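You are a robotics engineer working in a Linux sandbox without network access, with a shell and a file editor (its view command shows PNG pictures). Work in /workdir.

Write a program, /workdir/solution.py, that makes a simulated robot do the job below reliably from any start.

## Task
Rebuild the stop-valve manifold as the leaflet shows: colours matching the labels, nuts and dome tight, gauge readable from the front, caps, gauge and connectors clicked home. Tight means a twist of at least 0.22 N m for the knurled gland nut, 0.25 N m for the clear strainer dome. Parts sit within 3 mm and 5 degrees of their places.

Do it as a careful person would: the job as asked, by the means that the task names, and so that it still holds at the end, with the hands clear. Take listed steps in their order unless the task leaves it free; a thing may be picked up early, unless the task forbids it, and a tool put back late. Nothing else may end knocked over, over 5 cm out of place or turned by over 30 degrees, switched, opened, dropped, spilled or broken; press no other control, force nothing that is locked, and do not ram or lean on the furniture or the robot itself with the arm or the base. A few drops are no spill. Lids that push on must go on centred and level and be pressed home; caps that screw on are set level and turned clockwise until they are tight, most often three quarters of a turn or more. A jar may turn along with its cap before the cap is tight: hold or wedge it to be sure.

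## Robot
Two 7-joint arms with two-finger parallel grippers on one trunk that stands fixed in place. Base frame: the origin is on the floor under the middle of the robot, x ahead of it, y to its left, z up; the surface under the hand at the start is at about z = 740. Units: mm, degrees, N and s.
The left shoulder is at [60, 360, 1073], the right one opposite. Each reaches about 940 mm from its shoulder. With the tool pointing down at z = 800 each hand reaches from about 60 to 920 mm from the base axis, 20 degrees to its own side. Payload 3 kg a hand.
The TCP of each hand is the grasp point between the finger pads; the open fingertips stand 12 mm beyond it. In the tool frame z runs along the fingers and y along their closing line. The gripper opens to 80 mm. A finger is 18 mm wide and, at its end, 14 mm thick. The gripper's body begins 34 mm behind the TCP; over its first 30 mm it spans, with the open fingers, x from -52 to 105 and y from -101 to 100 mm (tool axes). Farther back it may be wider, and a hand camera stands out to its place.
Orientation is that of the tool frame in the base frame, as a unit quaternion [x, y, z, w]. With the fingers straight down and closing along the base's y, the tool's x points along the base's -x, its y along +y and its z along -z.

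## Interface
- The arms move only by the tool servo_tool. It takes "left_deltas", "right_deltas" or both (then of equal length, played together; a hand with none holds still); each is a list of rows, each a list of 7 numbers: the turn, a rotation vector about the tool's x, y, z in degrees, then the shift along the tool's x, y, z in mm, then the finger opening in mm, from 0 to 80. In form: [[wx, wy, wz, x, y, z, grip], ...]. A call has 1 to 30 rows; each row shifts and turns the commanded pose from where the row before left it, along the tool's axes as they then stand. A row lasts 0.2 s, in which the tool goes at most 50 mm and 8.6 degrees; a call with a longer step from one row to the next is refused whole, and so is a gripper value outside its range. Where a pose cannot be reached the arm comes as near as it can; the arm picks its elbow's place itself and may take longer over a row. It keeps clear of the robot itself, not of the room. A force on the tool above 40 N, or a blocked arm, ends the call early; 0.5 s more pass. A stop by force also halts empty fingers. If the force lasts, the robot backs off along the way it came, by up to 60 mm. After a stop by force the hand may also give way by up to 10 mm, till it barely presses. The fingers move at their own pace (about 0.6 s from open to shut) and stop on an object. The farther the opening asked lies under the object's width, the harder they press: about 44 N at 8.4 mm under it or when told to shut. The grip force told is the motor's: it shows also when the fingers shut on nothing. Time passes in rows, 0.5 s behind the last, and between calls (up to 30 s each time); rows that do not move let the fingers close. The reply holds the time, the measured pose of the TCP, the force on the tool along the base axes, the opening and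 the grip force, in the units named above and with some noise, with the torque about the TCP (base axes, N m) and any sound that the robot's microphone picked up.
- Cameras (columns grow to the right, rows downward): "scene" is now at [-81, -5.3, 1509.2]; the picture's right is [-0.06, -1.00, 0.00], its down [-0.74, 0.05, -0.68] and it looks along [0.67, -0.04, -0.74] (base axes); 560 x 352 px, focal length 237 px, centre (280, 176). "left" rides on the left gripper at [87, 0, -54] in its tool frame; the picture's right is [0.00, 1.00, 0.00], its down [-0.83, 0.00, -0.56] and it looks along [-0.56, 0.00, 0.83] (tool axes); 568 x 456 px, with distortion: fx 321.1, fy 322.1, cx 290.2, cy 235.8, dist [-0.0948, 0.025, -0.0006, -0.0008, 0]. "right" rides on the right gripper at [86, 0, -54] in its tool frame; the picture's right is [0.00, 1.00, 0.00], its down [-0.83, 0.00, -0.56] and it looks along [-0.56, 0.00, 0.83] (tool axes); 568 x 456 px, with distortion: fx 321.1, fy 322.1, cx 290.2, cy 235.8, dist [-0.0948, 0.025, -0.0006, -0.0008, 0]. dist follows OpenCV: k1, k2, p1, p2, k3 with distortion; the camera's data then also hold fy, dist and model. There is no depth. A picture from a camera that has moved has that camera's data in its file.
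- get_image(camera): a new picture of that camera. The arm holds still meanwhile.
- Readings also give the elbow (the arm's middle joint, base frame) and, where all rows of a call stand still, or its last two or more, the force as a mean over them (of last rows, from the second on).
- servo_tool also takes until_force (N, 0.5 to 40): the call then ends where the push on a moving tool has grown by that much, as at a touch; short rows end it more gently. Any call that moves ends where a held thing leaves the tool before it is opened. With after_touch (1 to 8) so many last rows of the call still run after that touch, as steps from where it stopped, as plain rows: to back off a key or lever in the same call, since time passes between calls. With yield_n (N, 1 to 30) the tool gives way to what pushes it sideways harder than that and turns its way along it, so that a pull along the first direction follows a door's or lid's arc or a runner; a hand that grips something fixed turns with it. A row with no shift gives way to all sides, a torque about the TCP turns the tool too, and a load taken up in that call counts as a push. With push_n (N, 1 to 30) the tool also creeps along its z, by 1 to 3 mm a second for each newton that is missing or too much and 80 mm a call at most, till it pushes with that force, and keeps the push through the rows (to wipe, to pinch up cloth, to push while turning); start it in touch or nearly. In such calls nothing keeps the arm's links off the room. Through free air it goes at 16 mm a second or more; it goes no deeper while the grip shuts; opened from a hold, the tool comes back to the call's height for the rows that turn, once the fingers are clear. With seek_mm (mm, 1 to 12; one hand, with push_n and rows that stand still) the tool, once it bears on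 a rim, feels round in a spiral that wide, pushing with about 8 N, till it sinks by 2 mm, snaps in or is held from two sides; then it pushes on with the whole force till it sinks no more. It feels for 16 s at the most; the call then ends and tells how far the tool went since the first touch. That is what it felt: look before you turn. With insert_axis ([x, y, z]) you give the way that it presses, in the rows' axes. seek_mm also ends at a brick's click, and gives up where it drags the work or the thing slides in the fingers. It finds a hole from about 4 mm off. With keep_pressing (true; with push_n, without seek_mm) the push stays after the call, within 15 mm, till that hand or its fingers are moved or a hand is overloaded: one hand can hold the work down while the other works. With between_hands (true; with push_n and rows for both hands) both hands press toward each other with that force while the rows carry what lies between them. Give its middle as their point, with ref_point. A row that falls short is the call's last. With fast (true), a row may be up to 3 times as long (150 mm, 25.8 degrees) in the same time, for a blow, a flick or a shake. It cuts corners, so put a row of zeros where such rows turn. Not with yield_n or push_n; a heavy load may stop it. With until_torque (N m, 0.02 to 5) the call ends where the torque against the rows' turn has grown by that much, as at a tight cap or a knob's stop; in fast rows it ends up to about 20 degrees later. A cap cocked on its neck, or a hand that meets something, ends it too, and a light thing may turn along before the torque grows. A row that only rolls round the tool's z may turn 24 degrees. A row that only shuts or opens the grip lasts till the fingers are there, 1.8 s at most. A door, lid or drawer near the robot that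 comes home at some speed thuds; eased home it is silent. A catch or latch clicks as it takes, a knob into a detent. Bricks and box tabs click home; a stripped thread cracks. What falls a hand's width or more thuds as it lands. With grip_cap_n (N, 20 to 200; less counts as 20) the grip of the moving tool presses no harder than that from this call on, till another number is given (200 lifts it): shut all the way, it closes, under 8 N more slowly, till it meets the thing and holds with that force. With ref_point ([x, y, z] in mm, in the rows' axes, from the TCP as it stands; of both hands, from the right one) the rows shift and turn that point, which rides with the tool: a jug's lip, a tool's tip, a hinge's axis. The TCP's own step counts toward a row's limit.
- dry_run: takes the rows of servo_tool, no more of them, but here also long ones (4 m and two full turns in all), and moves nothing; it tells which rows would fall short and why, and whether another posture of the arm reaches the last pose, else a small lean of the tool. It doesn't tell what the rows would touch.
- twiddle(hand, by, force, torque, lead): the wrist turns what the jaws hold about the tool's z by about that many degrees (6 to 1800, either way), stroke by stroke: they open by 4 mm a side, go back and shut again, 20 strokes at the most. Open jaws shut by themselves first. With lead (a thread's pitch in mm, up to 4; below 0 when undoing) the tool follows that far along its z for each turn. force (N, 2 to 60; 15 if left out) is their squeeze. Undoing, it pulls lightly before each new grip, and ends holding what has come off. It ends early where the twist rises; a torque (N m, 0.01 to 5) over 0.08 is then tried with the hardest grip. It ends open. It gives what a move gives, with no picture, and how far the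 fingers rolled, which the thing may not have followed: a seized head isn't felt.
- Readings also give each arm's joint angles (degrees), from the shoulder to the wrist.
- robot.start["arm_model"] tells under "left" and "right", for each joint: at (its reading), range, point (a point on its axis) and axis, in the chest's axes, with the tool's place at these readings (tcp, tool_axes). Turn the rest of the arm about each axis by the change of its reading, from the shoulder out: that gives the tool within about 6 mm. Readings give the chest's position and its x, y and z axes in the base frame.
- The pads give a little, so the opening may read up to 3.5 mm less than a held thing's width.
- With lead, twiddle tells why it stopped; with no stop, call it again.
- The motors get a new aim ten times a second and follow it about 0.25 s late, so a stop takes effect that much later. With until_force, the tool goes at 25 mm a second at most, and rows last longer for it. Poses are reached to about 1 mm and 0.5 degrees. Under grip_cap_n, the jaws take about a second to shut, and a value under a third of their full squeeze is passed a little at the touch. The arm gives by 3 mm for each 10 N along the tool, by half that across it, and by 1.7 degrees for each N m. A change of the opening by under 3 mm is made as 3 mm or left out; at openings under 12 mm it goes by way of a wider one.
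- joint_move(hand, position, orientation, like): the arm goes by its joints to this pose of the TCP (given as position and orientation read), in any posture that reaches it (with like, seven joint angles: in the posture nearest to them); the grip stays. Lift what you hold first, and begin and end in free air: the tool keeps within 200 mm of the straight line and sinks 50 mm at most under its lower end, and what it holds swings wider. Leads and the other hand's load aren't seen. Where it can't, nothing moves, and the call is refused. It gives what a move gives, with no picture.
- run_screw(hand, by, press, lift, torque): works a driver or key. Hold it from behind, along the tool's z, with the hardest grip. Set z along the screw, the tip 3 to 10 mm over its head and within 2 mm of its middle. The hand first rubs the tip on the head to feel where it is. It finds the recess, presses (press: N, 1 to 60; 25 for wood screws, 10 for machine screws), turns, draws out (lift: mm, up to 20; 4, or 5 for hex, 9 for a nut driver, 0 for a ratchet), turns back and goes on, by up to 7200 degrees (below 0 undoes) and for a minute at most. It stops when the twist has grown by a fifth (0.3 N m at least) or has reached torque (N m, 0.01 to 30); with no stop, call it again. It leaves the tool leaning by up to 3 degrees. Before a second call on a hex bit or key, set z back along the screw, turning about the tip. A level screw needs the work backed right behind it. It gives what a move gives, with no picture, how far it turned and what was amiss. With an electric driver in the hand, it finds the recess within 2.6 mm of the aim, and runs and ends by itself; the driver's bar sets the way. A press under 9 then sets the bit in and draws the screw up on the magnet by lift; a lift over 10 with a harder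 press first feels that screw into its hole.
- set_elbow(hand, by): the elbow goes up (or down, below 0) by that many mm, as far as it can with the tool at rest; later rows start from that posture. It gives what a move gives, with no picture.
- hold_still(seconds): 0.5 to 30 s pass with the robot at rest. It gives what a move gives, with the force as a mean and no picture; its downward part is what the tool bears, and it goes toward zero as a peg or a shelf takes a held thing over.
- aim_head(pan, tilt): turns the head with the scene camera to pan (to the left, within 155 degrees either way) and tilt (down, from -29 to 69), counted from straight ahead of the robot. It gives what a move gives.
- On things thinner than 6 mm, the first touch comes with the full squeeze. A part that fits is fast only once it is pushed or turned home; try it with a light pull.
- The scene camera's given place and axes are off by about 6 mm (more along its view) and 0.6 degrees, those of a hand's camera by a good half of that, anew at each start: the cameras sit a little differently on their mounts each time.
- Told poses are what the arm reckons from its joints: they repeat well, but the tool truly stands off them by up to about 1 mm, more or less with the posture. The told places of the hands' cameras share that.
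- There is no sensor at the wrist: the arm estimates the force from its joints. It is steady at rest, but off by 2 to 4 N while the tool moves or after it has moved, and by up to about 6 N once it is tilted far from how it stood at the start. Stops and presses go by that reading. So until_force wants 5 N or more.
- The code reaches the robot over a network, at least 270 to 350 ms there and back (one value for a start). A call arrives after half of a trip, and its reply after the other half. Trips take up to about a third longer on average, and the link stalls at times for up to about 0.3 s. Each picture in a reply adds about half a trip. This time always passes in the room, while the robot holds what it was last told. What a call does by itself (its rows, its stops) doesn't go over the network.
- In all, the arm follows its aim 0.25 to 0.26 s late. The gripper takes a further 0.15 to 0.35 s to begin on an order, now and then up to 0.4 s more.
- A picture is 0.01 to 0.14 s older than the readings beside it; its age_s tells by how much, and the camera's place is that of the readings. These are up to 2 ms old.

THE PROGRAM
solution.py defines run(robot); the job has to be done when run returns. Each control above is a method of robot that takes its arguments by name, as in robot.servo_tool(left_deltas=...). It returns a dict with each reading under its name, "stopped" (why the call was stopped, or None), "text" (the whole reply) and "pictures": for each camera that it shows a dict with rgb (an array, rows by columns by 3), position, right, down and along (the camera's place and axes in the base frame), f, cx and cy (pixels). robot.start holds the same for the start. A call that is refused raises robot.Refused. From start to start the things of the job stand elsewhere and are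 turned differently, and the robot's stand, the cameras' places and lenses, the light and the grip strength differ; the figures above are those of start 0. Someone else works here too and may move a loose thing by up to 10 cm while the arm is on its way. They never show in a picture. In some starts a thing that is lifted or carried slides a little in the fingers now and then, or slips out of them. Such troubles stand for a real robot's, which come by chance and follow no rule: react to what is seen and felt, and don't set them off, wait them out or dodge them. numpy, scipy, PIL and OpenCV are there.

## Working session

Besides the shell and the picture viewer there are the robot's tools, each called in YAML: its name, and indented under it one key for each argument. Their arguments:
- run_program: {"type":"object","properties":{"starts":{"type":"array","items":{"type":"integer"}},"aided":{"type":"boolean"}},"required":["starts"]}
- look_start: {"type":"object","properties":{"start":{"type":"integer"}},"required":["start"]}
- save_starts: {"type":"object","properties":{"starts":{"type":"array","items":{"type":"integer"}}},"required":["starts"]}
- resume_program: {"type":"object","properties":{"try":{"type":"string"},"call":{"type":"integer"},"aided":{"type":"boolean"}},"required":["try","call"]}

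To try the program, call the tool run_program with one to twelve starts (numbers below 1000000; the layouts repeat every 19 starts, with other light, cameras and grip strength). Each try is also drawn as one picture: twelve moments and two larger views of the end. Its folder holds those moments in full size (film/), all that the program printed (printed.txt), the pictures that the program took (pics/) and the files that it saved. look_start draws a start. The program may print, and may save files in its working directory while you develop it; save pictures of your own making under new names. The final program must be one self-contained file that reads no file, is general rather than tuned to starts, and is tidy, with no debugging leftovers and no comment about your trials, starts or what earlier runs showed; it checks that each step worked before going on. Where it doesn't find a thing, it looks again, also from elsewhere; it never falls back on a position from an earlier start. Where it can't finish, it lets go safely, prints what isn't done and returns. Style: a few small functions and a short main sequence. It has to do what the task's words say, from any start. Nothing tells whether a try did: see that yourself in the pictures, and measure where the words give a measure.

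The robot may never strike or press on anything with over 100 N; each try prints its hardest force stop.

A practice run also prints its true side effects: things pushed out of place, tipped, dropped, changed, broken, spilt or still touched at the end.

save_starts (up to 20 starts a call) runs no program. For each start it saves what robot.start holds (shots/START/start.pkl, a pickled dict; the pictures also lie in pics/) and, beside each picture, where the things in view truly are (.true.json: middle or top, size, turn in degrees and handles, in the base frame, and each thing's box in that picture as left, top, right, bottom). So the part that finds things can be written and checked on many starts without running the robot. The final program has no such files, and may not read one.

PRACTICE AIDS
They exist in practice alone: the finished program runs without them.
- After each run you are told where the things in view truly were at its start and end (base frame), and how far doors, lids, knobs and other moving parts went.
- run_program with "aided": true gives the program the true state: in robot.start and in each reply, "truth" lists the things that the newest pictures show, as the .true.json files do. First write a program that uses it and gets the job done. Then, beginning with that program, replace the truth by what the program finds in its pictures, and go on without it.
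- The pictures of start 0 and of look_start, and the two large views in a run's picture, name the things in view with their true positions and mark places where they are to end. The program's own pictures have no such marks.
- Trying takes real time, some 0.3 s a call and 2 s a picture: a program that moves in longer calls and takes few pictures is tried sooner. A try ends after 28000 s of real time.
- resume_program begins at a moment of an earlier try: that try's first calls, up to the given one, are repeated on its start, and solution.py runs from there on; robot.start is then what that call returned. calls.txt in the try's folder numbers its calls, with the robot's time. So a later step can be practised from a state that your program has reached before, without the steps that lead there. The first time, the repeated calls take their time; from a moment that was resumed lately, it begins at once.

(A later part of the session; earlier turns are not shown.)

View /workdir/runs/002_start1/pics/000_scene.png

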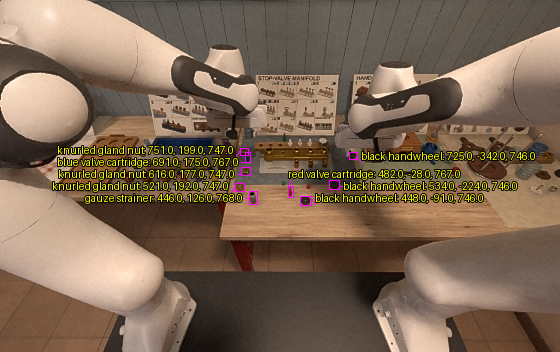

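View /workdir/runs/002_start1/pics/000_left.png

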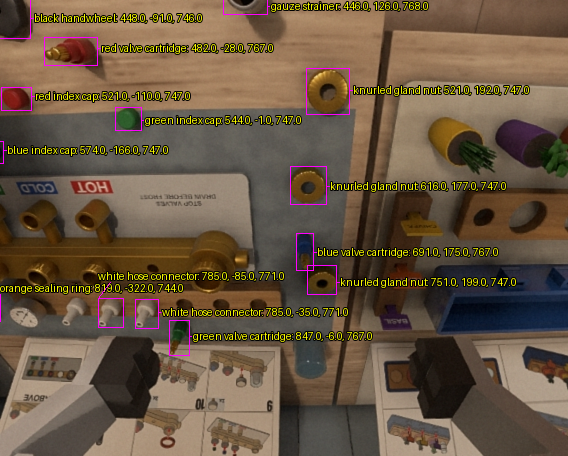

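View /workdir/runs/002_start1/pics/000_right.png

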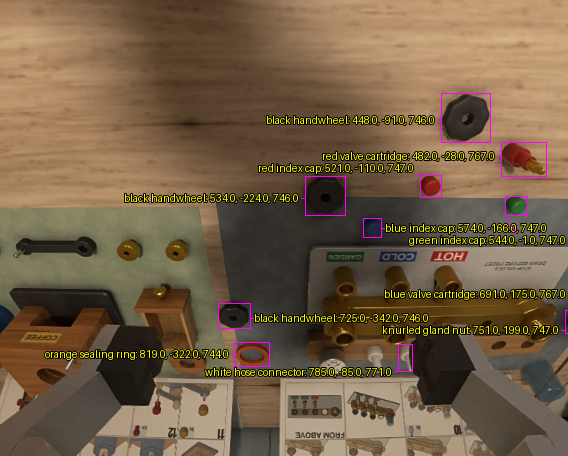

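```bash
cd /workdir; cat > tab.py <<'E'
import json,sys,pickle
for s in range(19):
    d={}
    for c in ['scene','left','right']:
        t=json.load(open(f'shots/{s}/pics/000_{c}.true.json'))
        for i,x in enumerate(t['things']):
            d[(x['name'],tuple(x['centre']))]=x
        extra=[k for k in t if k not in('things','time_s')]
        if extra: print('EXTRA',extra)
    p=pickle.load(open(f'shots/{s}/start.pkl','rb'))
    print('---',s,len(d),p['left_position'],p['right_position'],p['chest position'],p['head pan, tilt'])
    for k in sorted(d):
        x=d[k]; print('   ',k[0],k[1],x['size'],x['yaw'],x['tilt'],{a:b for a,b in x.items() if a not in('name','centre','size','yaw','tilt','box','foot_top_z')} or '')
E
python3 tab.py
```

```text
--- 0 16 [456.1, 253.3, 1017.0] [590.3, -304.0, 1090.4] [0.0, -0.0, 1073.0] [-3.6, 47.5]
    black handwheel (460.0, -71.0, 746.0) [44.0, 44.0, 12.0] -93.0 0 
    black handwheel (500.0, -278.0, 746.0) [44.0, 44.0, 12.0] 137.0 0 
    black handwheel (665.0, -189.0, 746.0) [44.0, 44.0, 12.0] -126.0 0 
    blue index cap (576.0, -41.0, 747.0) [19.0, 19.0, 14.0] -85.0 0 
    blue valve cartridge (854.0, 127.0, 767.0) [20.0, 20.0, 54.0] -119.0 0 
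    gauze strainer (949.0, 304.0, 768.0) [26.0, 26.0, 56.0] -41.0 0 
    green index cap (511.0, 74.0, 747.0) [19.0, 19.0, 14.0] -108.0 0 
    green valve cartridge (468.0, -3.0, 767.0) [20.0, 20.0, 54.0] 99.0 0 
    knurled gland nut (514.0, 197.0, 747.0) [38.0, 38.0, 15.0] -106.0 0 
    knurled gland nut (574.0, 289.0, 747.0) [38.0, 38.0, 15.0] -91.0 0 
    knurled gland nut (633.0, 290.0, 747.0) [38.0, 38.0, 15.0] -81.0 0 
    orange sealing ring (818.0, -240.0, 744.0) [52.0, 52.0, 8.0] 17.0 0 
    red index cap (574.0, 63.0, 747.0) [19.0, 19.0, 14.0] -85.0 0 
    red valve cartridge (514.0, -95.0, 767.0) [20.0, 20.0, 54.0] -82.0 0 
    white hose connector (798.0, -2.0, 771.0) [23.0, 23.0, 49.0] -90.0 0 
    white hose connector (798.0, 48.0, 771.0) [23.0, 23.0, 49.0] -90.0 0 
--- 1 16 [552.3, 156.4, 1014.2] [455.8, -263.7, 1005.2] [-0.3, 0.0, 1073.1] [0.3, 47.5]
    black handwheel (448.0, -91.0, 746.0) [44.0, 44.0, 12.0] 34.0 0 
    black handwheel (534.0, -224.0, 746.0) [44.0, 44.0, 12.0] -142.0 0 
    black handwheel (725.0, -342.0, 746.0) [44.0, 44.0, 12.0] -175.0 0 
    blue index cap (574.0, -166.0, 747.0) [19.0, 19.0, 14.0] -102.0 0 
    blue valve cartridge (691.0, 175.0, 767.0) [20.0, 20.0, 54.0] 93.0 0 
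    gauze strainer (446.0, 126.0, 768.0) [26.0, 26.0, 56.0] 11.0 0 
    green index cap (544.0, -1.0, 747.0) [19.0, 19.0, 14.0] -92.0 0 
    green valve cartridge (847.0, -6.0, 767.0) [20.0, 20.0, 54.0] 22.0 0 
    knurled gland nut (521.0, 192.0, 747.0) [38.0, 38.0, 15.0] -71.0 0 
    knurled gland nut (616.0, 177.0, 747.0) [38.0, 38.0, 15.0] -73.0 0 
    knurled gland nut (751.0, 199.0, 747.0) [38.0, 38.0, 15.0] -96.0 0 
    orange sealing ring (819.0, -322.0, 744.0) [52.0, 52.0, 8.0] -91.0 0 
    red index cap (521.0, -110.0, 747.0) [19.0, 19.0, 14.0] -112.0 0 
    red valve cartridge (482.0, -28.0, 767.0) [20.0, 20.0, 54.0] 58.0 0 
    white hose connector (785.0, -85.0, 771.0) [23.0, 23.0, 49.0] -90.0 0 
    white hose connector (785.0, -35.0, 771.0) [23.0, 23.0, 49.0] -90.0 0 
--- 2 16 [493.8, 276.9, 1014.0] [616.5, -234.4, 1032.1] [-0.0, -0.0, 1072.9] [-3.9, 50.2]
    black handwheel (356.0, -227.0, 746.0) [44.0, 44.0, 12.0] -38.0 0 
    black handwheel (490.0, -233.0, 746.0) [44.0, 44.0, 12.0] 172.0 0 
    black handwheel (657.0, -356.0, 746.0) [44.0, 44.0, 12.0] -87.0 0 
    blue valve cartridge (791.0, 33.0, 767.0) [20.0, 20.0, 54.0] -171.0 0 
    gauze strainer (470.0, -94.0, 768.0) [26.0, 26.0, 56.0] 111.0 0 
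    green index cap (506.0, 64.0, 747.0) [19.0, 19.0, 14.0] 105.0 0 
    green valve cartridge (797.0, 207.0, 767.0) [20.0, 20.0, 54.0] 108.0 0 
    knurled gland nut (479.0, 154.0, 747.0) [38.0, 38.0, 15.0] -97.0 0 
    knurled gland nut (579.0, 177.0, 747.0) [38.0, 38.0, 15.0] -94.0 0 
    knurled gland nut (659.0, 156.0, 747.0) [38.0, 38.0, 15.0] -95.0 0 
    orange sealing ring (737.0, -323.0, 744.0) [52.0, 52.0, 8.0] -85.0 0 
    red index cap (521.0, -63.0, 747.0) [19.0, 19.0, 14.0] 106.0 0 
    red valve cartridge (430.0, 124.0, 767.0) [20.0, 20.0, 54.0] 92.0 0 
    white hose connector (735.0, -115.0, 771.0) [23.0, 23.0, 49.0] -90.0 0 
    white hose connector (735.0, -65.0, 771.0) [23.0, 23.0, 49.0] -90.0 0 
    white hose connector (736.0, -165.0, 771.0) [23.0, 23.0, 49.0] -90.0 0 
--- 3 16 [558.7, 272.7, 1012.1] [480.8, -228.0, 1015.5] [-0.0, -0.0, 1073.0] [-8.6, 48.4]
    black handwheel (549.0, -253.0, 746.0) [44.0, 44.0, 12.0] -175.0 0 
    black handwheel (616.0, -325.0, 746.0) [44.0, 44.0, 12.0] -80.0 0 
    black handwheel (688.0, -306.0, 746.0) [44.0, 44.0, 12.0] -90.0 0 
    blue index cap (525.0, 10.0, 747.0) [19.0, 19.0, 14.0] -106.0 0 
    blue valve cartridge (450.0, 173.0, 767.0) [20.0, 20.0, 54.0] 6.0 0 
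    gauze strainer (505.0, -33.0, 768.0) [26.0, 26.0, 56.0] -92.0 0 
    green index cap (565.0, 15.0, 747.0) [19.0, 19.0, 14.0] -73.0 0 
    green valve cartridge (494.0, -76.0, 767.0) [20.0, 20.0, 54.0] 48.0 0 
    knurled gland nut (512.0, 68.0, 747.0) [38.0, 38.0, 15.0] -81.0 0 
    knurled gland nut (571.0, 182.0, 747.0) [38.0, 38.0, 15.0] -86.0 0 
    knurled gland nut (751.0, 160.0, 747.0) [38.0, 38.0, 15.0] 29.0 0 
    orange sealing ring (780.0, -341.0, 744.0) [52.0, 52.0, 8.0] -76.0 0 
    red index cap (560.0, -73.0, 747.0) [19.0, 19.0, 14.0] -97.0 0 
    red valve cartridge (698.0, 168.0, 767.0) [20.0, 20.0, 54.0] 93.0 0 
    white hose connector (846.0, -105.0, 771.0) [23.0, 23.0, 49.0] -90.0 0 
    white hose connector (846.0, -55.0, 771.0) [23.0, 23.0, 49.0] -90.0 0 
--- 4 16 [488.9, 190.1, 1087.7] [520.5, -240.8, 1093.0] [0.1, -0.1, 1073.0] [-5.8, 48.1]
    black handwheel (426.0, -186.0, 746.0) [44.0, 44.0, 12.0] 178.0 0 
    black handwheel (501.0, -204.0, 746.0) [44.0, 44.0, 12.0] 76.0 0 
    black handwheel (613.0, -335.0, 746.0) [44.0, 44.0, 12.0] 53.0 0 
    blue index cap (527.0, -56.0, 747.0) [19.0, 19.0, 14.0] -92.0 0 
    blue valve cartridge (467.0, -33.0, 767.0) [20.0, 20.0, 54.0] 35.0 0 
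    gauze strainer (506.0, 61.0, 768.0) [26.0, 26.0, 56.0] 23.0 0 
    green index cap (518.0, 2.0, 747.0) [19.0, 19.0, 14.0] -56.0 0 
    green valve cartridge (807.0, 123.0, 767.0) [20.0, 20.0, 54.0] 156.0 0 
    knurled gland nut (510.0, 157.0, 747.0) [38.0, 38.0, 15.0] -93.0 0 
    knurled gland nut (601.0, 163.0, 747.0) [38.0, 38.0, 15.0] -77.0 0 
    knurled gland nut (674.0, 161.0, 747.0) [38.0, 38.0, 15.0] -74.0 0 
    orange sealing ring (725.0, -351.0, 744.0) [52.0, 52.0, 8.0] 83.0 0 
    red index cap (474.0, -101.0, 747.0) [19.0, 19.0, 14.0] -105.0 0 
    red valve cartridge (732.0, 178.0, 767.0) [20.0, 20.0, 54.0] 145.0 0 
    white hose connector (750.0, -48.0, 771.0) [23.0, 23.0, 49.0] -89.0 0 
    white hose connector (751.0, -98.0, 771.0) [23.0, 23.0, 49.0] -89.0 0 
--- 5 16 [536.1, 183.4, 1002.0] [508.4, -322.4, 1018.5] [0.1, 0.1, 1073.0] [-5.1, 49.0]
    black handwheel (415.0, -230.0, 746.0) [44.0, 44.0, 12.0] -88.0 0 
    black handwheel (486.0, -219.0, 746.0) [44.0, 44.0, 12.0] -164.0 0 
    black handwheel (647.0, -288.0, 746.0) [44.0, 44.0, 12.0] -9.0 0 
    blue index cap (504.0, -126.0, 747.0) [19.0, 19.0, 14.0] 179.0 0 
    blue valve cartridge (752.0, 195.0, 767.0) [20.0, 20.0, 54.0] -8.0 0 
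    gauze strainer (473.0, 73.0, 768.0) [26.0, 26.0, 56.0] -53.0 0 
    green index cap (522.0, 5.0, 747.0) [19.0, 19.0, 14.0] -86.0 0 
    green valve cartridge (474.0, 9.0, 767.0) [20.0, 20.0, 54.0] 71.0 0 
    knurled gland nut (535.0, 186.0, 747.0) [38.0, 38.0, 15.0] -99.0 0 
    knurled gland nut (603.0, 170.0, 747.0) [38.0, 38.0, 15.0] -87.0 0 
    knurled gland nut (667.0, 173.0, 747.0) [38.0, 38.0, 15.0] -88.0 0 
    orange sealing ring (755.0, -274.0, 744.0) [52.0, 52.0, 8.0] 89.0 0 
    red index cap (494.0, -64.0, 747.0) [19.0, 19.0, 14.0] -76.0 0 
    red valve cartridge (717.0, -358.0, 767.0) [20.0, 20.0, 54.0] 178.0 0 
    white hose connector (731.0, -25.0, 771.0) [23.0, 23.0, 49.0] -90.0 0 
    white hose connector (732.0, -75.0, 771.0) [23.0, 23.0, 49.0] -90.0 0 
--- 6 16 [519.7, 269.2, 1020.2] [517.4, -143.9, 1013.4] [-0.0, 0.1, 1073.1] [-3.0, 47.2]
    black handwheel (498.0, -33.0, 746.0) [44.0, 44.0, 12.0] -93.0 0 
    black handwheel (524.0, -239.0, 746.0) [44.0, 44.0, 12.0] 126.0 0 
    black handwheel (658.0, -227.0, 746.0) [44.0, 44.0, 12.0] 101.0 0 
    blue index cap (561.0, -44.0, 747.0) [19.0, 19.0, 14.0] -97.0 0 
    blue valve cartridge (444.0, 112.0, 767.0) [20.0, 20.0, 54.0] -140.0 0 
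    gauze strainer (852.0, 213.0, 768.0) [26.0, 26.0, 56.0] 141.0 0 
    green index cap (513.0, 110.0, 747.0) [19.0, 19.0, 14.0] -76.0 0 
    green valve cartridge (848.0, -116.0, 767.0) [20.0, 20.0, 54.0] 105.0 0 
    knurled gland nut (510.0, 257.0, 747.0) [38.0, 38.0, 15.0] -107.0 0 
    knurled gland nut (604.0, 279.0, 747.0) [38.0, 38.0, 15.0] -69.0 0 
    knurled gland nut (717.0, 293.0, 747.0) [38.0, 38.0, 15.0] -113.0 0 
    orange sealing ring (795.0, -220.0, 744.0) [52.0, 52.0, 8.0] -177.0 0 
    red index cap (571.0, 139.0, 747.0) [19.0, 19.0, 14.0] -107.0 0 
    red valve cartridge (919.0, 285.0, 767.0) [20.0, 20.0, 54.0] -143.0 0 
    white hose connector (789.0, 21.0, 771.0) [23.0, 23.0, 49.0] -90.0 0 
    white hose connector (789.0, 71.0, 771.0) [23.0, 23.0, 49.0] -90.0 0 
--- 7 16 [621.6, 251.1, 1087.1] [627.5, -229.3, 994.4] [-0.2, 0.1, 1073.0] [4.0, 49.5]
    black handwheel (454.0, 79.0, 746.0) [44.0, 44.0, 12.0] 97.0 0 
    black handwheel (583.0, -192.0, 746.0) [44.0, 44.0, 12.0] 0.0 0 
    black handwheel (674.0, -230.0, 746.0) [44.0, 44.0, 12.0] -82.0 0 
    blue index cap (522.0, -75.0, 747.0) [19.0, 19.0, 14.0] 54.0 0 
    blue valve cartridge (425.0, 294.0, 767.0) [20.0, 20.0, 54.0] -147.0 0 
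    gauze strainer (397.0, 211.0, 768.0) [26.0, 26.0, 56.0] -140.0 0 
    green index cap (522.0, 52.0, 747.0) [19.0, 19.0, 14.0] -105.0 0 
    green valve cartridge (359.0, 155.0, 767.0) [20.0, 20.0, 54.0] 46.0 0 
    knurled gland nut (483.0, 171.0, 747.0) [38.0, 38.0, 15.0] -99.0 0 
    knurled gland nut (549.0, 300.0, 747.0) [38.0, 38.0, 15.0] 18.0 0 
    knurled gland nut (729.0, 272.0, 747.0) [38.0, 38.0, 15.0] -86.0 0 
    orange sealing ring (799.0, -190.0, 744.0) [52.0, 52.0, 8.0] 1.0 0 
    red index cap (507.0, 11.0, 747.0) [19.0, 19.0, 14.0] -69.0 0 
    red valve cartridge (802.0, 32.0, 767.0) [20.0, 20.0, 54.0] -143.0 0 
    white hose connector (737.0, 54.0, 771.0) [23.0, 23.0, 49.0] -88.0 0 
    white hose connector (739.0, 4.0, 771.0) [23.0, 23.0, 49.0] -88.0 0 
--- 8 16 [660.4, 201.6, 1051.9] [458.8, -240.3, 1093.4] [-0.0, 0.0, 1072.9] [-11.5, 47.3]
    black handwheel (521.0, -256.0, 746.0) [44.0, 44.0, 12.0] 15.0 0 
    black handwheel (561.0, -343.0, 746.0) [44.0, 44.0, 12.0] -35.0 0 
    black handwheel (640.0, -374.0, 746.0) [44.0, 44.0, 12.0] -105.0 0 
    blue index cap (511.0, -55.0, 747.0) [19.0, 19.0, 14.0] -78.0 0 
    blue valve cartridge (940.0, 176.0, 767.0) [20.0, 20.0, 54.0] -68.0 0 
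    gauze strainer (806.0, 129.0, 768.0) [26.0, 26.0, 56.0] -81.0 0 
    green index cap (521.0, -105.0, 747.0) [19.0, 19.0, 14.0] -17.0 0 
    green valve cartridge (848.0, 1.0, 767.0) [20.0, 20.0, 54.0] 9.0 0 
    knurled gland nut (552.0, 92.0, 747.0) [38.0, 38.0, 15.0] -118.0 0 
    knurled gland nut (652.0, 144.0, 747.0) [38.0, 38.0, 15.0] -80.0 0 
    knurled gland nut (712.0, 109.0, 747.0) [38.0, 38.0, 15.0] -97.0 0 
    orange sealing ring (789.0, -365.0, 744.0) [52.0, 52.0, 8.0] -69.0 0 
    red index cap (541.0, -5.0, 747.0) [19.0, 19.0, 14.0] -9.0 0 
    red valve cartridge (745.0, 157.0, 767.0) [20.0, 20.0, 54.0] 176.0 0 
    white hose connector (792.0, -142.0, 771.0) [23.0, 23.0, 49.0] -92.0 0 
    white hose connector (793.0, -92.0, 771.0) [23.0, 23.0, 49.0] -92.0 0 
--- 9 16 [481.8, 216.5, 1014.0] [565.8, -204.1, 1079.1] [0.2, -0.1, 1073.0] [0.7, 50.2]
    black handwheel (395.0, -253.0, 746.0) [44.0, 44.0, 12.0] 142.0 0 
    black handwheel (622.0, -336.0, 746.0) [44.0, 44.0, 12.0] 91.0 0 
    black handwheel (704.0, -297.0, 746.0) [44.0, 44.0, 12.0] -25.0 0 
    blue index cap (511.0, -170.0, 747.0) [19.0, 19.0, 14.0] -79.0 0 
    blue valve cartridge (803.0, -162.0, 767.0) [20.0, 20.0, 54.0] -177.0 0 
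    gauze strainer (880.0, 209.0, 768.0) [26.0, 26.0, 56.0] 114.0 0 
    green index cap (475.0, -124.0, 747.0) [19.0, 19.0, 14.0] -101.0 0 
    green valve cartridge (472.0, 102.0, 767.0) [20.0, 20.0, 54.0] -99.0 0 
    knurled gland nut (475.0, 177.0, 747.0) [38.0, 38.0, 15.0] -44.0 0 
    knurled gland nut (574.0, 172.0, 747.0) [38.0, 38.0, 15.0] -97.0 0 
    knurled gland nut (652.0, 165.0, 747.0) [38.0, 38.0, 15.0] -107.0 0 
    orange sealing ring (792.0, -352.0, 744.0) [52.0, 52.0, 8.0] -98.0 0 
    red index cap (473.0, -54.0, 747.0) [19.0, 19.0, 14.0] -111.0 0 
    red valve cartridge (412.0, 51.0, 767.0) [20.0, 20.0, 54.0] -151.0 0 
    white hose connector (748.0, -102.0, 771.0) [23.0, 23.0, 49.0] -90.0 0 
    white hose connector (748.0, -52.0, 771.0) [23.0, 23.0, 49.0] -90.0 0 
--- 10 16 [645.8, 167.9, 1082.0] [514.1, -358.4, 1065.6] [-0.1, -0.2, 1073.1] [-9.5, 46.9]
    black handwheel (468.0, -173.0, 746.0) [44.0, 44.0, 12.0] 73.0 0 
    black handwheel (508.0, -326.0, 746.0) [44.0, 44.0, 12.0] -75.0 0 
    black handwheel (541.0, -421.0, 746.0) [44.0, 44.0, 12.0] -76.0 0 
    blue index cap (567.0, -203.0, 747.0) [19.0, 19.0, 14.0] -66.0 0 
    blue valve cartridge (849.0, 3.0, 767.0) [20.0, 20.0, 54.0] -37.0 0 
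    gauze strainer (586.0, 132.0, 768.0) [26.0, 26.0, 56.0] 110.0 0 
    green index cap (553.0, 2.0, 747.0) [19.0, 19.0, 14.0] -74.0 0 
    green valve cartridge (844.0, -48.0, 767.0) [20.0, 20.0, 54.0] 51.0 0 
    knurled gland nut (480.0, 31.0, 747.0) [38.0, 38.0, 15.0] 17.0 0 
    knurled gland nut (651.0, 116.0, 747.0) [38.0, 38.0, 15.0] -70.0 0 
    knurled gland nut (737.0, 126.0, 747.0) [38.0, 38.0, 15.0] -64.0 0 
    orange sealing ring (638.0, -352.0, 744.0) [52.0, 52.0, 8.0] -99.0 0 
    red index cap (557.0, -115.0, 747.0) [19.0, 19.0, 14.0] 86.0 0 
    red valve cartridge (844.0, -141.0, 767.0) [20.0, 20.0, 54.0] 1.0 0 
    white hose connector (788.0, -153.0, 771.0) [23.0, 23.0, 49.0] -90.0 0 
    white hose connector (788.0, -103.0, 771.0) [23.0, 23.0, 49.0] -90.0 0 
--- 11 16 [578.5, 239.4, 1029.8] [487.9, -236.5, 1007.2] [0.0, 0.1, 1072.9] [-5.7, 47.9]
    black handwheel (446.0, -235.0, 746.0) [44.0, 44.0, 12.0] 1.0 0 
    black handwheel (448.0, -165.0, 746.0) [44.0, 44.0, 12.0] -49.0 0 
    black handwheel (607.0, -377.0, 746.0) [44.0, 44.0, 12.0] -95.0 0 
    blue index cap (506.0, -198.0, 747.0) [19.0, 19.0, 14.0] -83.0 0 
    blue valve cartridge (443.0, 121.0, 767.0) [20.0, 20.0, 54.0] 128.0 0 
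    gauze strainer (440.0, 48.0, 768.0) [26.0, 26.0, 56.0] 21.0 0 
    green index cap (470.0, -54.0, 747.0) [19.0, 19.0, 14.0] -90.0 0 
    green valve cartridge (715.0, 155.0, 767.0) [20.0, 20.0, 54.0] -37.0 0 
    knurled gland nut (543.0, 142.0, 747.0) [38.0, 38.0, 15.0] -17.0 0 
    knurled gland nut (602.0, 125.0, 747.0) [38.0, 38.0, 15.0] -90.0 0 
    knurled gland nut (664.0, 131.0, 747.0) [38.0, 38.0, 15.0] -88.0 0 
    orange sealing ring (686.0, -348.0, 744.0) [52.0, 52.0, 8.0] -83.0 0 
    red index cap (513.0, -122.0, 747.0) [19.0, 19.0, 14.0] -96.0 0 
    red valve cartridge (804.0, 58.0, 767.0) [20.0, 20.0, 54.0] 80.0 0 
    white hose connector (735.0, -143.0, 771.0) [23.0, 23.0, 49.0] -90.0 0 
    white hose connector (736.0, -93.0, 771.0) [23.0, 23.0, 49.0] -90.0 0 
--- 12 16 [611.7, 126.6, 1087.6] [514.6, -316.2, 1034.9] [-0.0, -0.0, 1073.1] [2.9, 48.4]
    black handwheel (428.0, -22.0, 746.0) [44.0, 44.0, 12.0] 63.0 0 
    black handwheel (480.0, -261.0, 746.0) [44.0, 44.0, 12.0] -168.0 0 
    black handwheel (564.0, -283.0, 746.0) [44.0, 44.0, 12.0] 117.0 0 
    blue index cap (483.0, 21.0, 747.0) [19.0, 19.0, 14.0] 168.0 0 
    blue valve cartridge (789.0, 78.0, 767.0) [20.0, 20.0, 54.0] 25.0 0 
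    gauze strainer (858.0, 258.0, 768.0) [26.0, 26.0, 56.0] -104.0 0 
    green index cap (517.0, 69.0, 747.0) [19.0, 19.0, 14.0] 118.0 0 
    green valve cartridge (676.0, -283.0, 767.0) [20.0, 20.0, 54.0] 8.0 0 
    knurled gland nut (403.0, 124.0, 747.0) [38.0, 38.0, 15.0] -51.0 0 
    knurled gland nut (509.0, 191.0, 747.0) [38.0, 38.0, 15.0] -105.0 0 
    knurled gland nut (597.0, 248.0, 747.0) [38.0, 38.0, 15.0] -104.0 0 
    orange sealing ring (734.0, -279.0, 744.0) [52.0, 52.0, 8.0] -79.0 0 
    red index cap (505.0, -26.0, 747.0) [19.0, 19.0, 14.0] -68.0 0 
    red valve cartridge (466.0, -100.0, 767.0) [20.0, 20.0, 54.0] -101.0 0 
    white hose connector (748.0, -52.0, 771.0) [23.0, 23.0, 49.0] -90.0 0 
    white hose connector (748.0, -2.0, 771.0) [23.0, 23.0, 49.0] -90.0 0 
--- 13 16 [482.8, 174.6, 1060.7] [632.7, -280.9, 1096.6] [0.1, -0.1, 1073.0] [-9.5, 48.8]
    black handwheel (406.0, -149.0, 746.0) [44.0, 44.0, 12.0] -29.0 0 
    black handwheel (431.0, -72.0, 746.0) [44.0, 44.0, 12.0] -86.0 0 
    black handwheel (515.0, -305.0, 746.0) [44.0, 44.0, 12.0] -134.0 0 
    blue index cap (493.0, -69.0, 747.0) [19.0, 19.0, 14.0] -83.0 0 
    blue valve cartridge (628.0, 165.0, 767.0) [20.0, 20.0, 54.0] 2.0 0 
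    gauze strainer (642.0, 223.0, 768.0) [26.0, 26.0, 56.0] 172.0 0 
    green index cap (484.0, -127.0, 747.0) [19.0, 19.0, 14.0] -83.0 0 
    green valve cartridge (799.0, -79.0, 767.0) [20.0, 20.0, 54.0] -166.0 0 
    knurled gland nut (471.0, 162.0, 747.0) [38.0, 38.0, 15.0] -96.0 0 
    knurled gland nut (581.0, 167.0, 747.0) [38.0, 38.0, 15.0] -95.0 0 
    knurled gland nut (681.0, 165.0, 747.0) [38.0, 38.0, 15.0] -118.0 0 
    orange sealing ring (721.0, -336.0, 744.0) [52.0, 52.0, 8.0] 43.0 0 
    red index cap (528.0, -182.0, 747.0) [19.0, 19.0, 14.0] -91.0 0 
    red valve cartridge (463.0, 113.0, 767.0) [20.0, 20.0, 54.0] -179.0 0 
    white hose connector (748.0, -102.0, 771.0) [23.0, 23.0, 49.0] -90.0 0 
    white hose connector (748.0, -52.0, 771.0) [23.0, 23.0, 49.0] -90.0 0 
--- 14 16 [612.4, 197.7, 998.6] [608.6, -216.3, 1085.9] [0.1, -0.1, 1073.0] [-3.6, 47.7]
    black handwheel (456.0, -165.0, 746.0) [44.0, 44.0, 12.0] 20.0 0 
    black handwheel (498.0, -262.0, 746.0) [44.0, 44.0, 12.0] -153.0 0 
    black handwheel (634.0, -289.0, 746.0) [44.0, 44.0, 12.0] 116.0 0 
    blue valve cartridge (741.0, 79.0, 772.0) [20.0, 20.0, 54.0] -90.0 0 
    gauze strainer (804.0, 118.0, 768.0) [26.0, 26.0, 56.0] -111.0 0 
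    green index cap (495.0, -30.0, 747.0) [19.0, 19.0, 14.0] -107.0 0 
    green valve cartridge (803.0, -8.0, 767.0) [20.0, 20.0, 54.0] 91.0 0 
    knurled gland nut (511.0, 151.0, 747.0) [38.0, 38.0, 15.0] 141.0 0 
    knurled gland nut (608.0, 184.0, 747.0) [38.0, 38.0, 15.0] -102.0 0 
    knurled gland nut (675.0, 188.0, 747.0) [38.0, 38.0, 15.0] -82.0 0 
    orange sealing ring (786.0, -332.0, 744.0) [52.0, 52.0, 8.0] -34.0 0 
    red index cap (521.0, 36.0, 747.0) [19.0, 19.0, 14.0] -86.0 0 
    red valve cartridge (489.0, 91.0, 767.0) [20.0, 20.0, 54.0] -162.0 0 
    white hose connector (740.0, -171.0, 771.0) [23.0, 23.0, 49.0] -90.0 0 
    white hose connector (740.0, -121.0, 771.0) [23.0, 23.0, 49.0] -90.0 0 
    white hose connector (740.0, -71.0, 771.0) [23.0, 23.0, 49.0] -90.0 0 
--- 15 16 [589.4, 173.5, 1024.1] [494.4, -306.4, 1043.6] [-0.0, -0.2, 1072.9] [-2.3, 49.2]
    black handwheel (420.0, -161.0, 746.0) [44.0, 44.0, 12.0] -40.0 0 
    black handwheel (463.0, -313.0, 746.0) [44.0, 44.0, 12.0] 12.0 0 
    black handwheel (598.0, -278.0, 746.0) [44.0, 44.0, 12.0] 83.0 0 
    blue index cap (567.0, -188.0, 747.0) [19.0, 19.0, 14.0] -87.0 0 
    blue valve cartridge (857.0, 61.0, 767.0) [20.0, 20.0, 54.0] 157.0 0 
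    gauze strainer (424.0, 38.0, 768.0) [26.0, 26.0, 56.0] -133.0 0 
    green index cap (499.0, -53.0, 747.0) [19.0, 19.0, 14.0] -103.0 0 
    green valve cartridge (557.0, 42.0, 767.0) [20.0, 20.0, 54.0] 104.0 0 
    knurled gland nut (553.0, 119.0, 747.0) [38.0, 38.0, 15.0] -68.0 0 
    knurled gland nut (592.0, 190.0, 747.0) [38.0, 38.0, 15.0] -90.0 0 
    knurled gland nut (702.0, 190.0, 747.0) [38.0, 38.0, 15.0] 63.0 0 
    orange sealing ring (770.0, -334.0, 744.0) [52.0, 52.0, 8.0] -89.0 0 
    red index cap (545.0, -42.0, 747.0) [19.0, 19.0, 14.0] -93.0 0 
    red valve cartridge (503.0, -97.0, 767.0) [20.0, 20.0, 54.0] 144.0 0 
    white hose connector (798.0, -102.0, 771.0) [23.0, 23.0, 49.0] -90.0 0 
    white hose connector (798.0, -52.0, 771.0) [23.0, 23.0, 49.0] -90.0 0 
--- 16 16 [548.2, 314.2, 1048.4] [593.0, -129.4, 1051.5] [-0.1, 0.1, 1072.9] [16.1, 50.1]
    black handwheel (460.0, 107.0, 746.0) [44.0, 44.0, 12.0] 102.0 0 
    black handwheel (484.0, -103.0, 746.0) [44.0, 44.0, 12.0] 156.0 0 
    black handwheel (709.0, -96.0, 746.0) [44.0, 44.0, 12.0] -159.0 0 
    blue index cap (522.0, 22.0, 747.0) [19.0, 19.0, 14.0] -87.0 0 
    blue valve cartridge (549.0, 344.0, 767.0) [20.0, 20.0, 54.0] -104.0 0 
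    gauze strainer (422.0, 322.0, 768.0) [26.0, 26.0, 56.0] 115.0 0 
    green index cap (520.0, 110.0, 747.0) [19.0, 19.0, 14.0] 82.0 0 
    green valve cartridge (802.0, 5.0, 767.0) [20.0, 20.0, 54.0] -175.0 0 
    knurled gland nut (486.0, 315.0, 747.0) [38.0, 38.0, 15.0] -86.0 0 
    knurled gland nut (578.0, 401.0, 747.0) [38.0, 38.0, 15.0] -92.0 0 
    knurled gland nut (677.0, 351.0, 747.0) [38.0, 38.0, 15.0] -98.0 0 
    orange sealing ring (424.0, 26.0, 744.0) [52.0, 52.0, 8.0] -5.0 0 
    red index cap (489.0, 160.0, 747.0) [19.0, 19.0, 14.0] -96.0 0 
    red valve cartridge (573.0, -109.0, 767.0) [20.0, 20.0, 54.0] 95.0 0 
    white hose connector (748.0, 98.0, 771.0) [23.0, 23.0, 49.0] -90.0 0 
    white hose connector (748.0, 148.0, 771.0) [23.0, 23.0, 49.0] -90.0 0 
--- 17 16 [491.6, 179.8, 1051.5] [630.4, -258.8, 1080.4] [-0.1, 0.1, 1072.8] [-2.5, 49.7]
    black handwheel (497.0, -191.0, 746.0) [44.0, 44.0, 12.0] -54.0 0 
    black handwheel (528.0, -313.0, 746.0) [44.0, 44.0, 12.0] 29.0 0 
    black handwheel (771.0, -340.0, 746.0) [44.0, 44.0, 12.0] -133.0 0 
    blue index cap (451.0, -60.0, 747.0) [19.0, 19.0, 14.0] -67.0 0 
    blue valve cartridge (895.0, 178.0, 767.0) [20.0, 20.0, 54.0] 161.0 0 
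    gauze strainer (353.0, 54.0, 768.0) [26.0, 26.0, 56.0] 85.0 0 
    green index cap (502.0, 14.0, 747.0) [19.0, 19.0, 14.0] -92.0 0 
    green valve cartridge (804.0, 115.0, 767.0) [20.0, 20.0, 54.0] 11.0 0 
    knurled gland nut (523.0, 167.0, 747.0) [38.0, 38.0, 15.0] 104.0 0 
    knurled gland nut (605.0, 163.0, 747.0) [38.0, 38.0, 15.0] -87.0 0 
    knurled gland nut (686.0, 154.0, 747.0) [38.0, 38.0, 15.0] -178.0 0 
    orange sealing ring (650.0, -301.0, 744.0) [52.0, 52.0, 8.0] 121.0 0 
    red index cap (501.0, -49.0, 747.0) [19.0, 19.0, 14.0] -111.0 0 
    red valve cartridge (746.0, 201.0, 767.0) [20.0, 20.0, 54.0] 103.0 0 
    white hose connector (741.0, -118.0, 771.0) [23.0, 23.0, 49.0] -92.0 0 
    white hose connector (743.0, -68.0, 771.0) [23.0, 23.0, 49.0] -92.0 0 
--- 18 16 [651.4, 226.4, 1026.3] [600.3, -263.6, 1079.7] [-0.0, 0.1, 1073.0] [-3.5, 47.7]
    black handwheel (439.0, -286.0, 746.0) [44.0, 44.0, 12.0] 106.0 0 
    black handwheel (722.0, -385.0, 746.0) [44.0, 44.0, 12.0] 167.0 0 
    black handwheel (829.0, -398.0, 746.0) [44.0, 44.0, 12.0] -110.0 0 
    blue index cap (513.0, -149.0, 747.0) [19.0, 19.0, 14.0] -150.0 0 
    blue valve cartridge (472.0, 25.0, 767.0) [20.0, 20.0, 54.0] -144.0 0 
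    gauze strainer (855.0, 40.0, 768.0) [26.0, 26.0, 56.0] 13.0 0 
    green index cap (566.0, -71.0, 747.0) [19.0, 19.0, 14.0] -64.0 0 
    green valve cartridge (568.0, 4.0, 767.0) [20.0, 20.0, 54.0] -76.0 0 
    knurled gland nut (570.0, 105.0, 747.0) [38.0, 38.0, 15.0] -171.0 0 
    knurled gland nut (630.0, 100.0, 747.0) [38.0, 38.0, 15.0] -88.0 0 
    knurled gland nut (714.0, 127.0, 747.0) [38.0, 38.0, 15.0] -103.0 0 
    orange sealing ring (924.0, -364.0, 744.0) [52.0, 52.0, 8.0] 173.0 0 
    red index cap (519.0, -65.0, 747.0) [19.0, 19.0, 14.0] -78.0 0 
    red valve cartridge (845.0, -21.0, 767.0) [20.0, 20.0, 54.0] 38.0 0 
    white hose connector (789.0, -168.0, 771.0) [23.0, 23.0, 49.0] -92.0 0 
    white hose connector (791.0, -118.0, 771.0) [23.0, 23.0, 49.0] -92.0 0 
```

```bash
cd /workdir; cat > t1.py <<'E'
import pickle,numpy as np,cv2
p=pickle.load(open('shots/0/start.pkl','rb'))
c=p['pictures']['scene']
def ray(c,u,v): return c['along']+c['right']*(u-c['cx'])/c['f']+c['down']*(v-c['cy'])/c['f']
for uv in [(210,139),(296,138),(214,180),(291,178)]:
    r=ray(c,*uv); print(uv,c['position']+r*(740-c['position'][2])/r[2])
for uv in [(205,73),(297,73)]:
    r=ray(c,*uv); print(uv,[c['position']+r*(x-c['position'][0])/r[0] for x in (950,1000,1050)])
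im=cv2.resize(c['rgb'][40:240,140:380,::-1],None,fx=5,fy=5,interpolation=cv2.INTER_CUBIC)
cv2.imwrite('pics/a.png',im)
E
python3 t1.py
```

```text
(210, 139) [902.21429048 292.83052995 740.        ]
(296, 138) [ 882.41480505 -149.07583649  740.        ]
(214, 180) [616.7827406  237.25934501 740.        ]
(291, 178) [607.30528212 -97.06001755 740.        ]
(205, 73) [array([ 950.        ,  251.92028806, 1058.0857235 ]), array([1000.        ,  264.39459883, 1036.20821252]), array([1050.        ,  276.8689096 , 1014.33070154])]
(297, 73) [array([ 950.        , -145.51880495, 1046.8964657 ]), array([1000.        , -152.31894098, 1024.47631369]), array([1050.        , -159.11907702, 1002.05616169])]
```

View /workdir/pics/a.png

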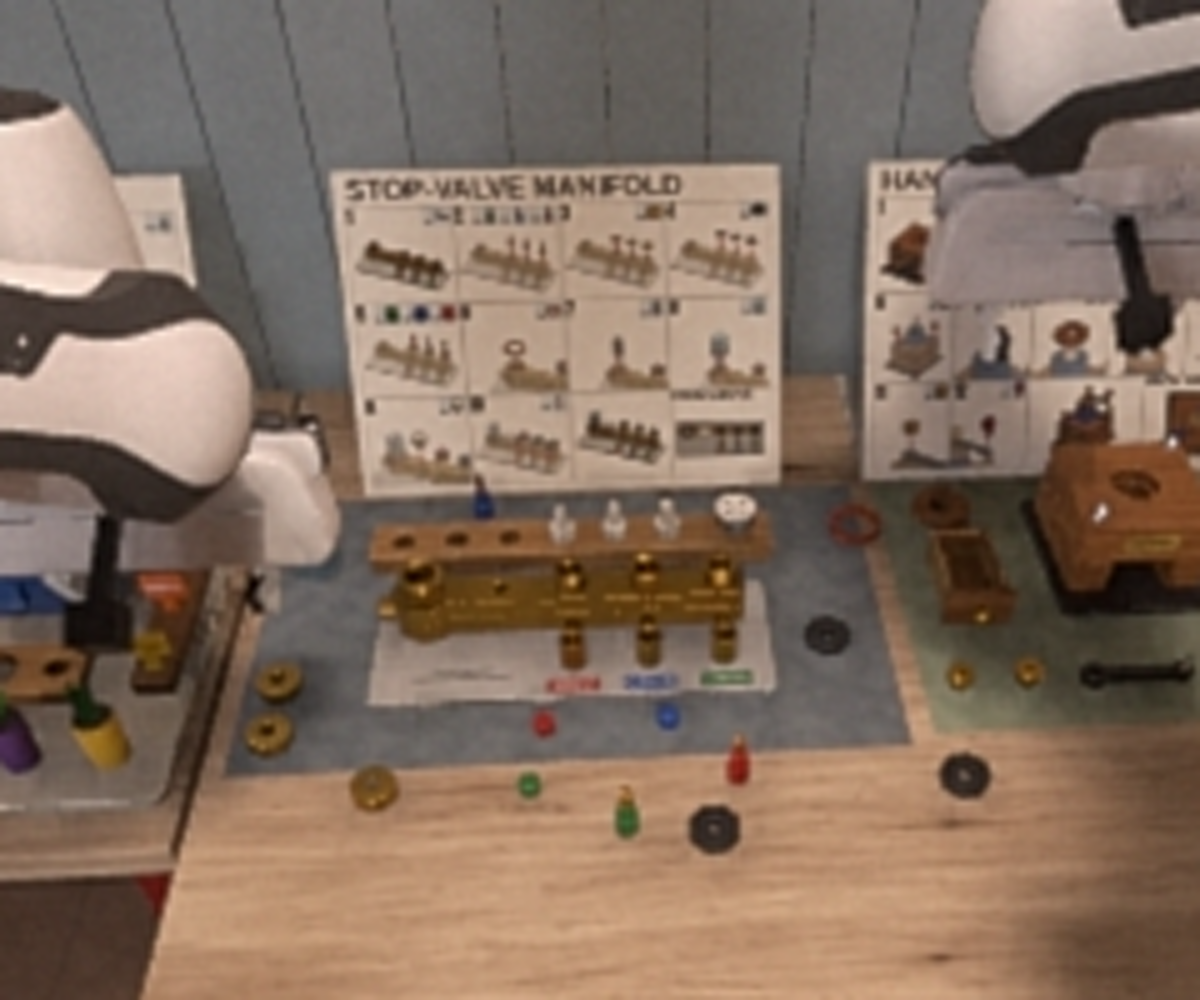

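```bash
cd /workdir; cat > lib.py <<'E'
import numpy as np, cv2
from scipy.spatial.transform import Rotation as Rot
DOWN=np.array([[-1.,0,0],[0,1,0],[0,0,-1]])
def rz(a): return Rot.from_euler('z',a,degrees=True).as_matrix()
def ry(a): return Rot.from_euler('y',a,degrees=True).as_matrix()
def rx(a): return Rot.from_euler('x',a,degrees=True).as_matrix()
CAM=np.array([86.5,0,-54.])
class Arm:
    def __init__(s,robot,h):
        s.r=robot; s.h=h; s.upd(robot.start); s.g=80
    def upd(s,rep):
        s.rep=rep
        s.p=np.array(rep[s.h+'_position'],float); s.R=Rot.from_quat(rep[s.h+'_orientation']).as_matrix()
    def rows(s,p,R,g,step=45,rstep=8):
        rv=Rot.from_matrix(s.R.T@R).as_rotvec(degrees=True)
        n=int(max(1,np.ceil(np.linalg.norm(p-s.p)/step),np.ceil(np.linalg.norm(rv)/rstep)))
        rows=[];Rc=s.R
        for i in range(n):
            d=Rc.T@((p-s.p)/n)
            rows.append([*(rv/n),*d,g]); Rc=Rc@Rot.from_rotvec(rv/n,degrees=True).as_matrix()
        return [[float(x) for x in r] for r in rows]
    def servo(s,rows,**k):
        rep=s.r.servo_tool(**{s.h+'_deltas':rows},**k); s.upd(rep); return rep
    def go(s,p,R=None,g=None,step=45,rstep=8,**k):
        p=np.array(p,float); R=s.R if R is None else R
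        if g is not None: s.g=g
        rows=s.rows(p,R,s.g,step,rstep)
        for i in range(0,len(rows),30):
            rep=s.servo(rows[i:i+30],**k)
            if rep['stopped']: break
        print(s.h,'go',p.round(1),'->',s.p,rep['stopped'])
        return rep
    def look(s,target,dist,tilt,yaw=0):
        R=rz(yaw)@ry(-(tilt-34.2))@DOWN
        al=R@np.array([-.562,0,.827])
        s.go(np.array(target)-al*dist-R@CAM,R)
        return s.r.get_image(camera=s.h)
E
cat > solution.py <<'E'
import sys; sys.path.insert(0,'/workdir')
from lib import *
def run(robot):
    L=Arm(robot,'left'); R=Arm(robot,'right')
    rep=L.look([940,70,890],420,65)
    print(rep['text']); print(rep.keys()); print(L.rep['text'],L.rep.keys(),L.rep['pictures'].keys())
    for z,x in ((990,975),(900,945),(810,915)):
        for y in (200,70,-50):
            L.look([x,y,z],215,65 if z>850 else 55)
E
```

```text
(no output)
```

run_program:
  starts: [0]

```text
start 0: the program ran to its end; ended at 28 s after 20 calls; force stops 0; side effects: none; picture: runs/003_start0/film.png
truly, at the start (base frame, mm): red valve cartridge middle [514.0, -95.0, 767.0], turned -82.0 degrees; black handwheel middle [500.0, -278.0, 746.0], turned 137.0 degrees; blue valve cartridge middle [854.0, 127.0, 767.0], turned -119.0 degrees; black handwheel middle [665.0, -189.0, 746.0], turned -126.0 degrees; green valve cartridge middle [468.0, -3.0, 767.0], turned 99.0 degrees; black handwheel middle [460.0, -71.0, 746.0], turned -93.0 degrees; orange sealing ring middle [818.0, -240.0, 744.0], turned 17.0 degrees; gauze strainer middle [949.0, 304.0, 768.0], turned -41.0 degrees; knurled gland nut middle [514.0, 197.0, 747.0], turned -106.0 degrees; red index cap middle [574.0, 63.0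, 747.0], turned -85.0 degrees; white hose connector middle [798.0, 48.0, 771.0], turned -90.0 degrees; knurled gland nut middle [574.0, 289.0, 747.0], turned -91.0 degrees; blue index cap middle [576.0, -41.0, 747.0], turned -85.0 degrees; white hose connector middle [798.0, -2.0, 771.0], turned -90.0 degrees; knurled gland nut middle [633.0, 290.0, 747.0], turned -81.0 degrees; green index cap middle [511.0, 74.0, 747.0], turned -108.0 degrees
truly, at the end (base frame, mm): red valve cartridge middle [514.0, -95.0, 767.0], turned -82.0 degrees; black handwheel middle [500.0, -278.0, 746.0], turned 137.0 degrees; blue valve cartridge middle [854.0, 127.0, 767.0], turned -119.0 degrees; black handwheel middle [665.0, -189.0, 746.0], turned -126.0 degrees; green valve cartridge middle [468.0, -3.0, 767.0], turned 99.0 degrees; black handwheel middle [460.0, -71.0, 746.0], turned -93.0 degrees; orange sealing ring middle [818.0, -240.0, 744.0], turned 17.0 degrees; knurled gland nut middle [514.0, 197.0, 747.0], turned -106.0 degrees; red index cap middle [574.0, 63.0, 747.0], turned -85.0 degrees; white hose connector middle [798.0, 48.0, 771.0], turned -90.0 degrees; blue index cap middle [576.0, -41.0, 747.0], turned -85.0 degrees; white hose connector middle [798.0, -2.0, 771.0], turned -90.0 degrees; white hose connector middle [798.0, -52.0, 771.0], turned -90.0 degrees; pressure gauge middle [798.0, -117.0, 768.0], turned -90.0 degrees; drilled block middle [798.0, 38.0, 750.0], turned -90.0 degrees; manifold leaflet middle [987.0, 38.0, 873.0], turned -90.0 degrees
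left go [ 661.3   70.  1065.4] -> [ 661.4   70.8 1066.1] None
taken
dict_keys(['stopped', 'text', 'taken', 'pictures'])
clock: 2.9
left_position: [661.4, 70.8, 1066.1]
left_orientation: [-0.001, 0.964, -0.001, 0.265]
left_force: [-1.8, -0.4, -1.9]
left_ft_torque: [-0.05, -0.17, 0.05]
left_finger_gap: 80.0
left_grip_force: 0.2
left_joint angles: [11.1, 10.7, 16.3, 114.8, -32.6, 30.7, 51.2]
left_elbow: [190.0, 311.1, 1368.9]
right_position: [590.2, -304.2, 1090.3]
right_orientation: [-0.001, 1.0, 0.0, 0.0]
right_force: [0.5, 0.2, -0.2]
right_ft_torque: [-0.03, 0.04, -0.03]
right_finger_gap: 80.0
right_grip_force: 0.0
right_joint angles: [4.3, -3.3, 1.6, 119.5, 0.1, 63.8, 5.9]
right_elbow: [123.9, -352.9, 1392.9]
left joints allow a turn about the tool's z of: [270.0, -70.0]
chest position: [0.1, -0.0, 1073.0]
chest axes: [[1.0, 0.0, -0.0001], [0.0, 1.0, 0.0], [0.0001, 0.0, 1.0]]
head pan, tilt: [-3.6, 47.5] dict_keys(['stopped', 'text', 'clock', 'left_position', 'left_orientation', 'left_force', 'left_ft_torque', 'left_finger_gap', 'left_grip_force', 'left_joint angles', 'left_elbow', 'right_position', 'right_orientation', 'right_force', 'right_ft_torque', 'right_finger_gap', 'right_grip_force', 'right_joint angles', 'right_elbow', "left joints allow a turn about the tool's z of", 'chest position', 'chest axes', 'head pan, tilt', 'pictures']) dict_keys([])
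left go [ 882.1  200.  1078.8] -> [ 882.4  199.1 1079.5] None
left go [ 882.1   70.  1078.8] -> [ 882.5   70.8 1078. ] None
left go [ 882.1  -50.  1078.8] -> [ 881.2   43.4 1079.9] None
left go [852.1 200.  988.8] -> [851.6 200.5 986.6] None
left go [852.1  70.  988.8] -> [852.2  68.6 988.9] None
left go [852.1 -50.  988.8] -> [850.3 -47.8 988.5] None
left go [838.9 200.  913.5] -> [841.5 196.1 913.6] None
left go [838.9  70.  913.5] -> [839.1  72.  914.1] None
left go [838.9 -50.  913.5] -> [837.3 -26.2 913.1] None
```

```bash
cd /workdir; ls runs/003_start0 runs/003_start0/pics runs/003_start0/film; cat runs/003_start0/calls.txt | head -30; cat > mont.py <<'E'
import sys,cv2,numpy as np
# mont.py out cols scale rot files...
out,cols,sc,rot=sys.argv[1],int(sys.argv[2]),float(sys.argv[3]),int(sys.argv[4])
ims=[]
for f in sys.argv[5:]:
    im=cv2.imread(f)
    if rot: im=im[::-1,::-1]
    im=cv2.resize(im,None,fx=sc,fy=sc,interpolation=cv2.INTER_CUBIC if sc>1 else cv2.INTER_AREA)
    cv2.putText(im,f.split('/')[-1][:-4],(4,14),0,0.45,(0,255,255),1)
    ims.append(im)
H=max(i.shape[0] for i in ims);W=max(i.shape[1] for i in ims)
rows=-(-len(ims)//cols)
M=np.zeros((rows*H,cols*W,3),np.uint8)
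for k,i in enumerate(ims): M[k//cols*H:k//cols*H+i.shape[0],k%cols*W:k%cols*W+i.shape[1]]=i
cv2.imwrite(out,M)
E
python3 mont.py pics/a.png 3 1 1 $(ls runs/003_start0/pics/*left.png | tail -9); python3 mont.py pics/b.png 1 2 1 $(ls runs/003_start0/pics/*left.png | tail -10 | head -1)
```

```text
runs/003_start0:
calls.txt
film
film.png
pics
printed.txt
solution.py

runs/003_start0/film:
00_0s.png
01_0s.png
02_6s.png
03_6s.png
04_12s.png
05_12s.png
06_18s.png
07_18s.png
08_25s.png
09_25s.png
10_28s.png
11_28s.png

runs/003_start0/pics:
000_left.json
000_left.png
000_right.json
000_right.png
000_scene.json
000_scene.png
002_left.json
002_left.png
005_left.json
005_left.png
007_left.json
007_left.png
009_left.json
009_left.png
012_left.json
012_left.png
014_left.json
014_left.png
017_left.json
017_left.png
019_left.json
019_left.png
022_left.json
022_left.png
024_left.json
024_left.png
1 2.9 s servo_tool
2 3.2 s get_image
3 6.2 s servo_tool
4 6.6 s get_image
5 9.0 s servo_tool
6 9.3 s get_image
7 11.2 s servo_tool
8 11.5 s get_image
9 13.9 s servo_tool
10 14.3 s get_image
11 16.1 s servo_tool
12 16.4 s get_image
13 18.5 s servo_tool
14 18.8 s get_image
15 22.0 s servo_tool
16 22.4 s get_image
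17 24.8 s servo_tool
18 25.2 s get_image
19 27.8 s servo_tool
20 28.1 s get_image
```

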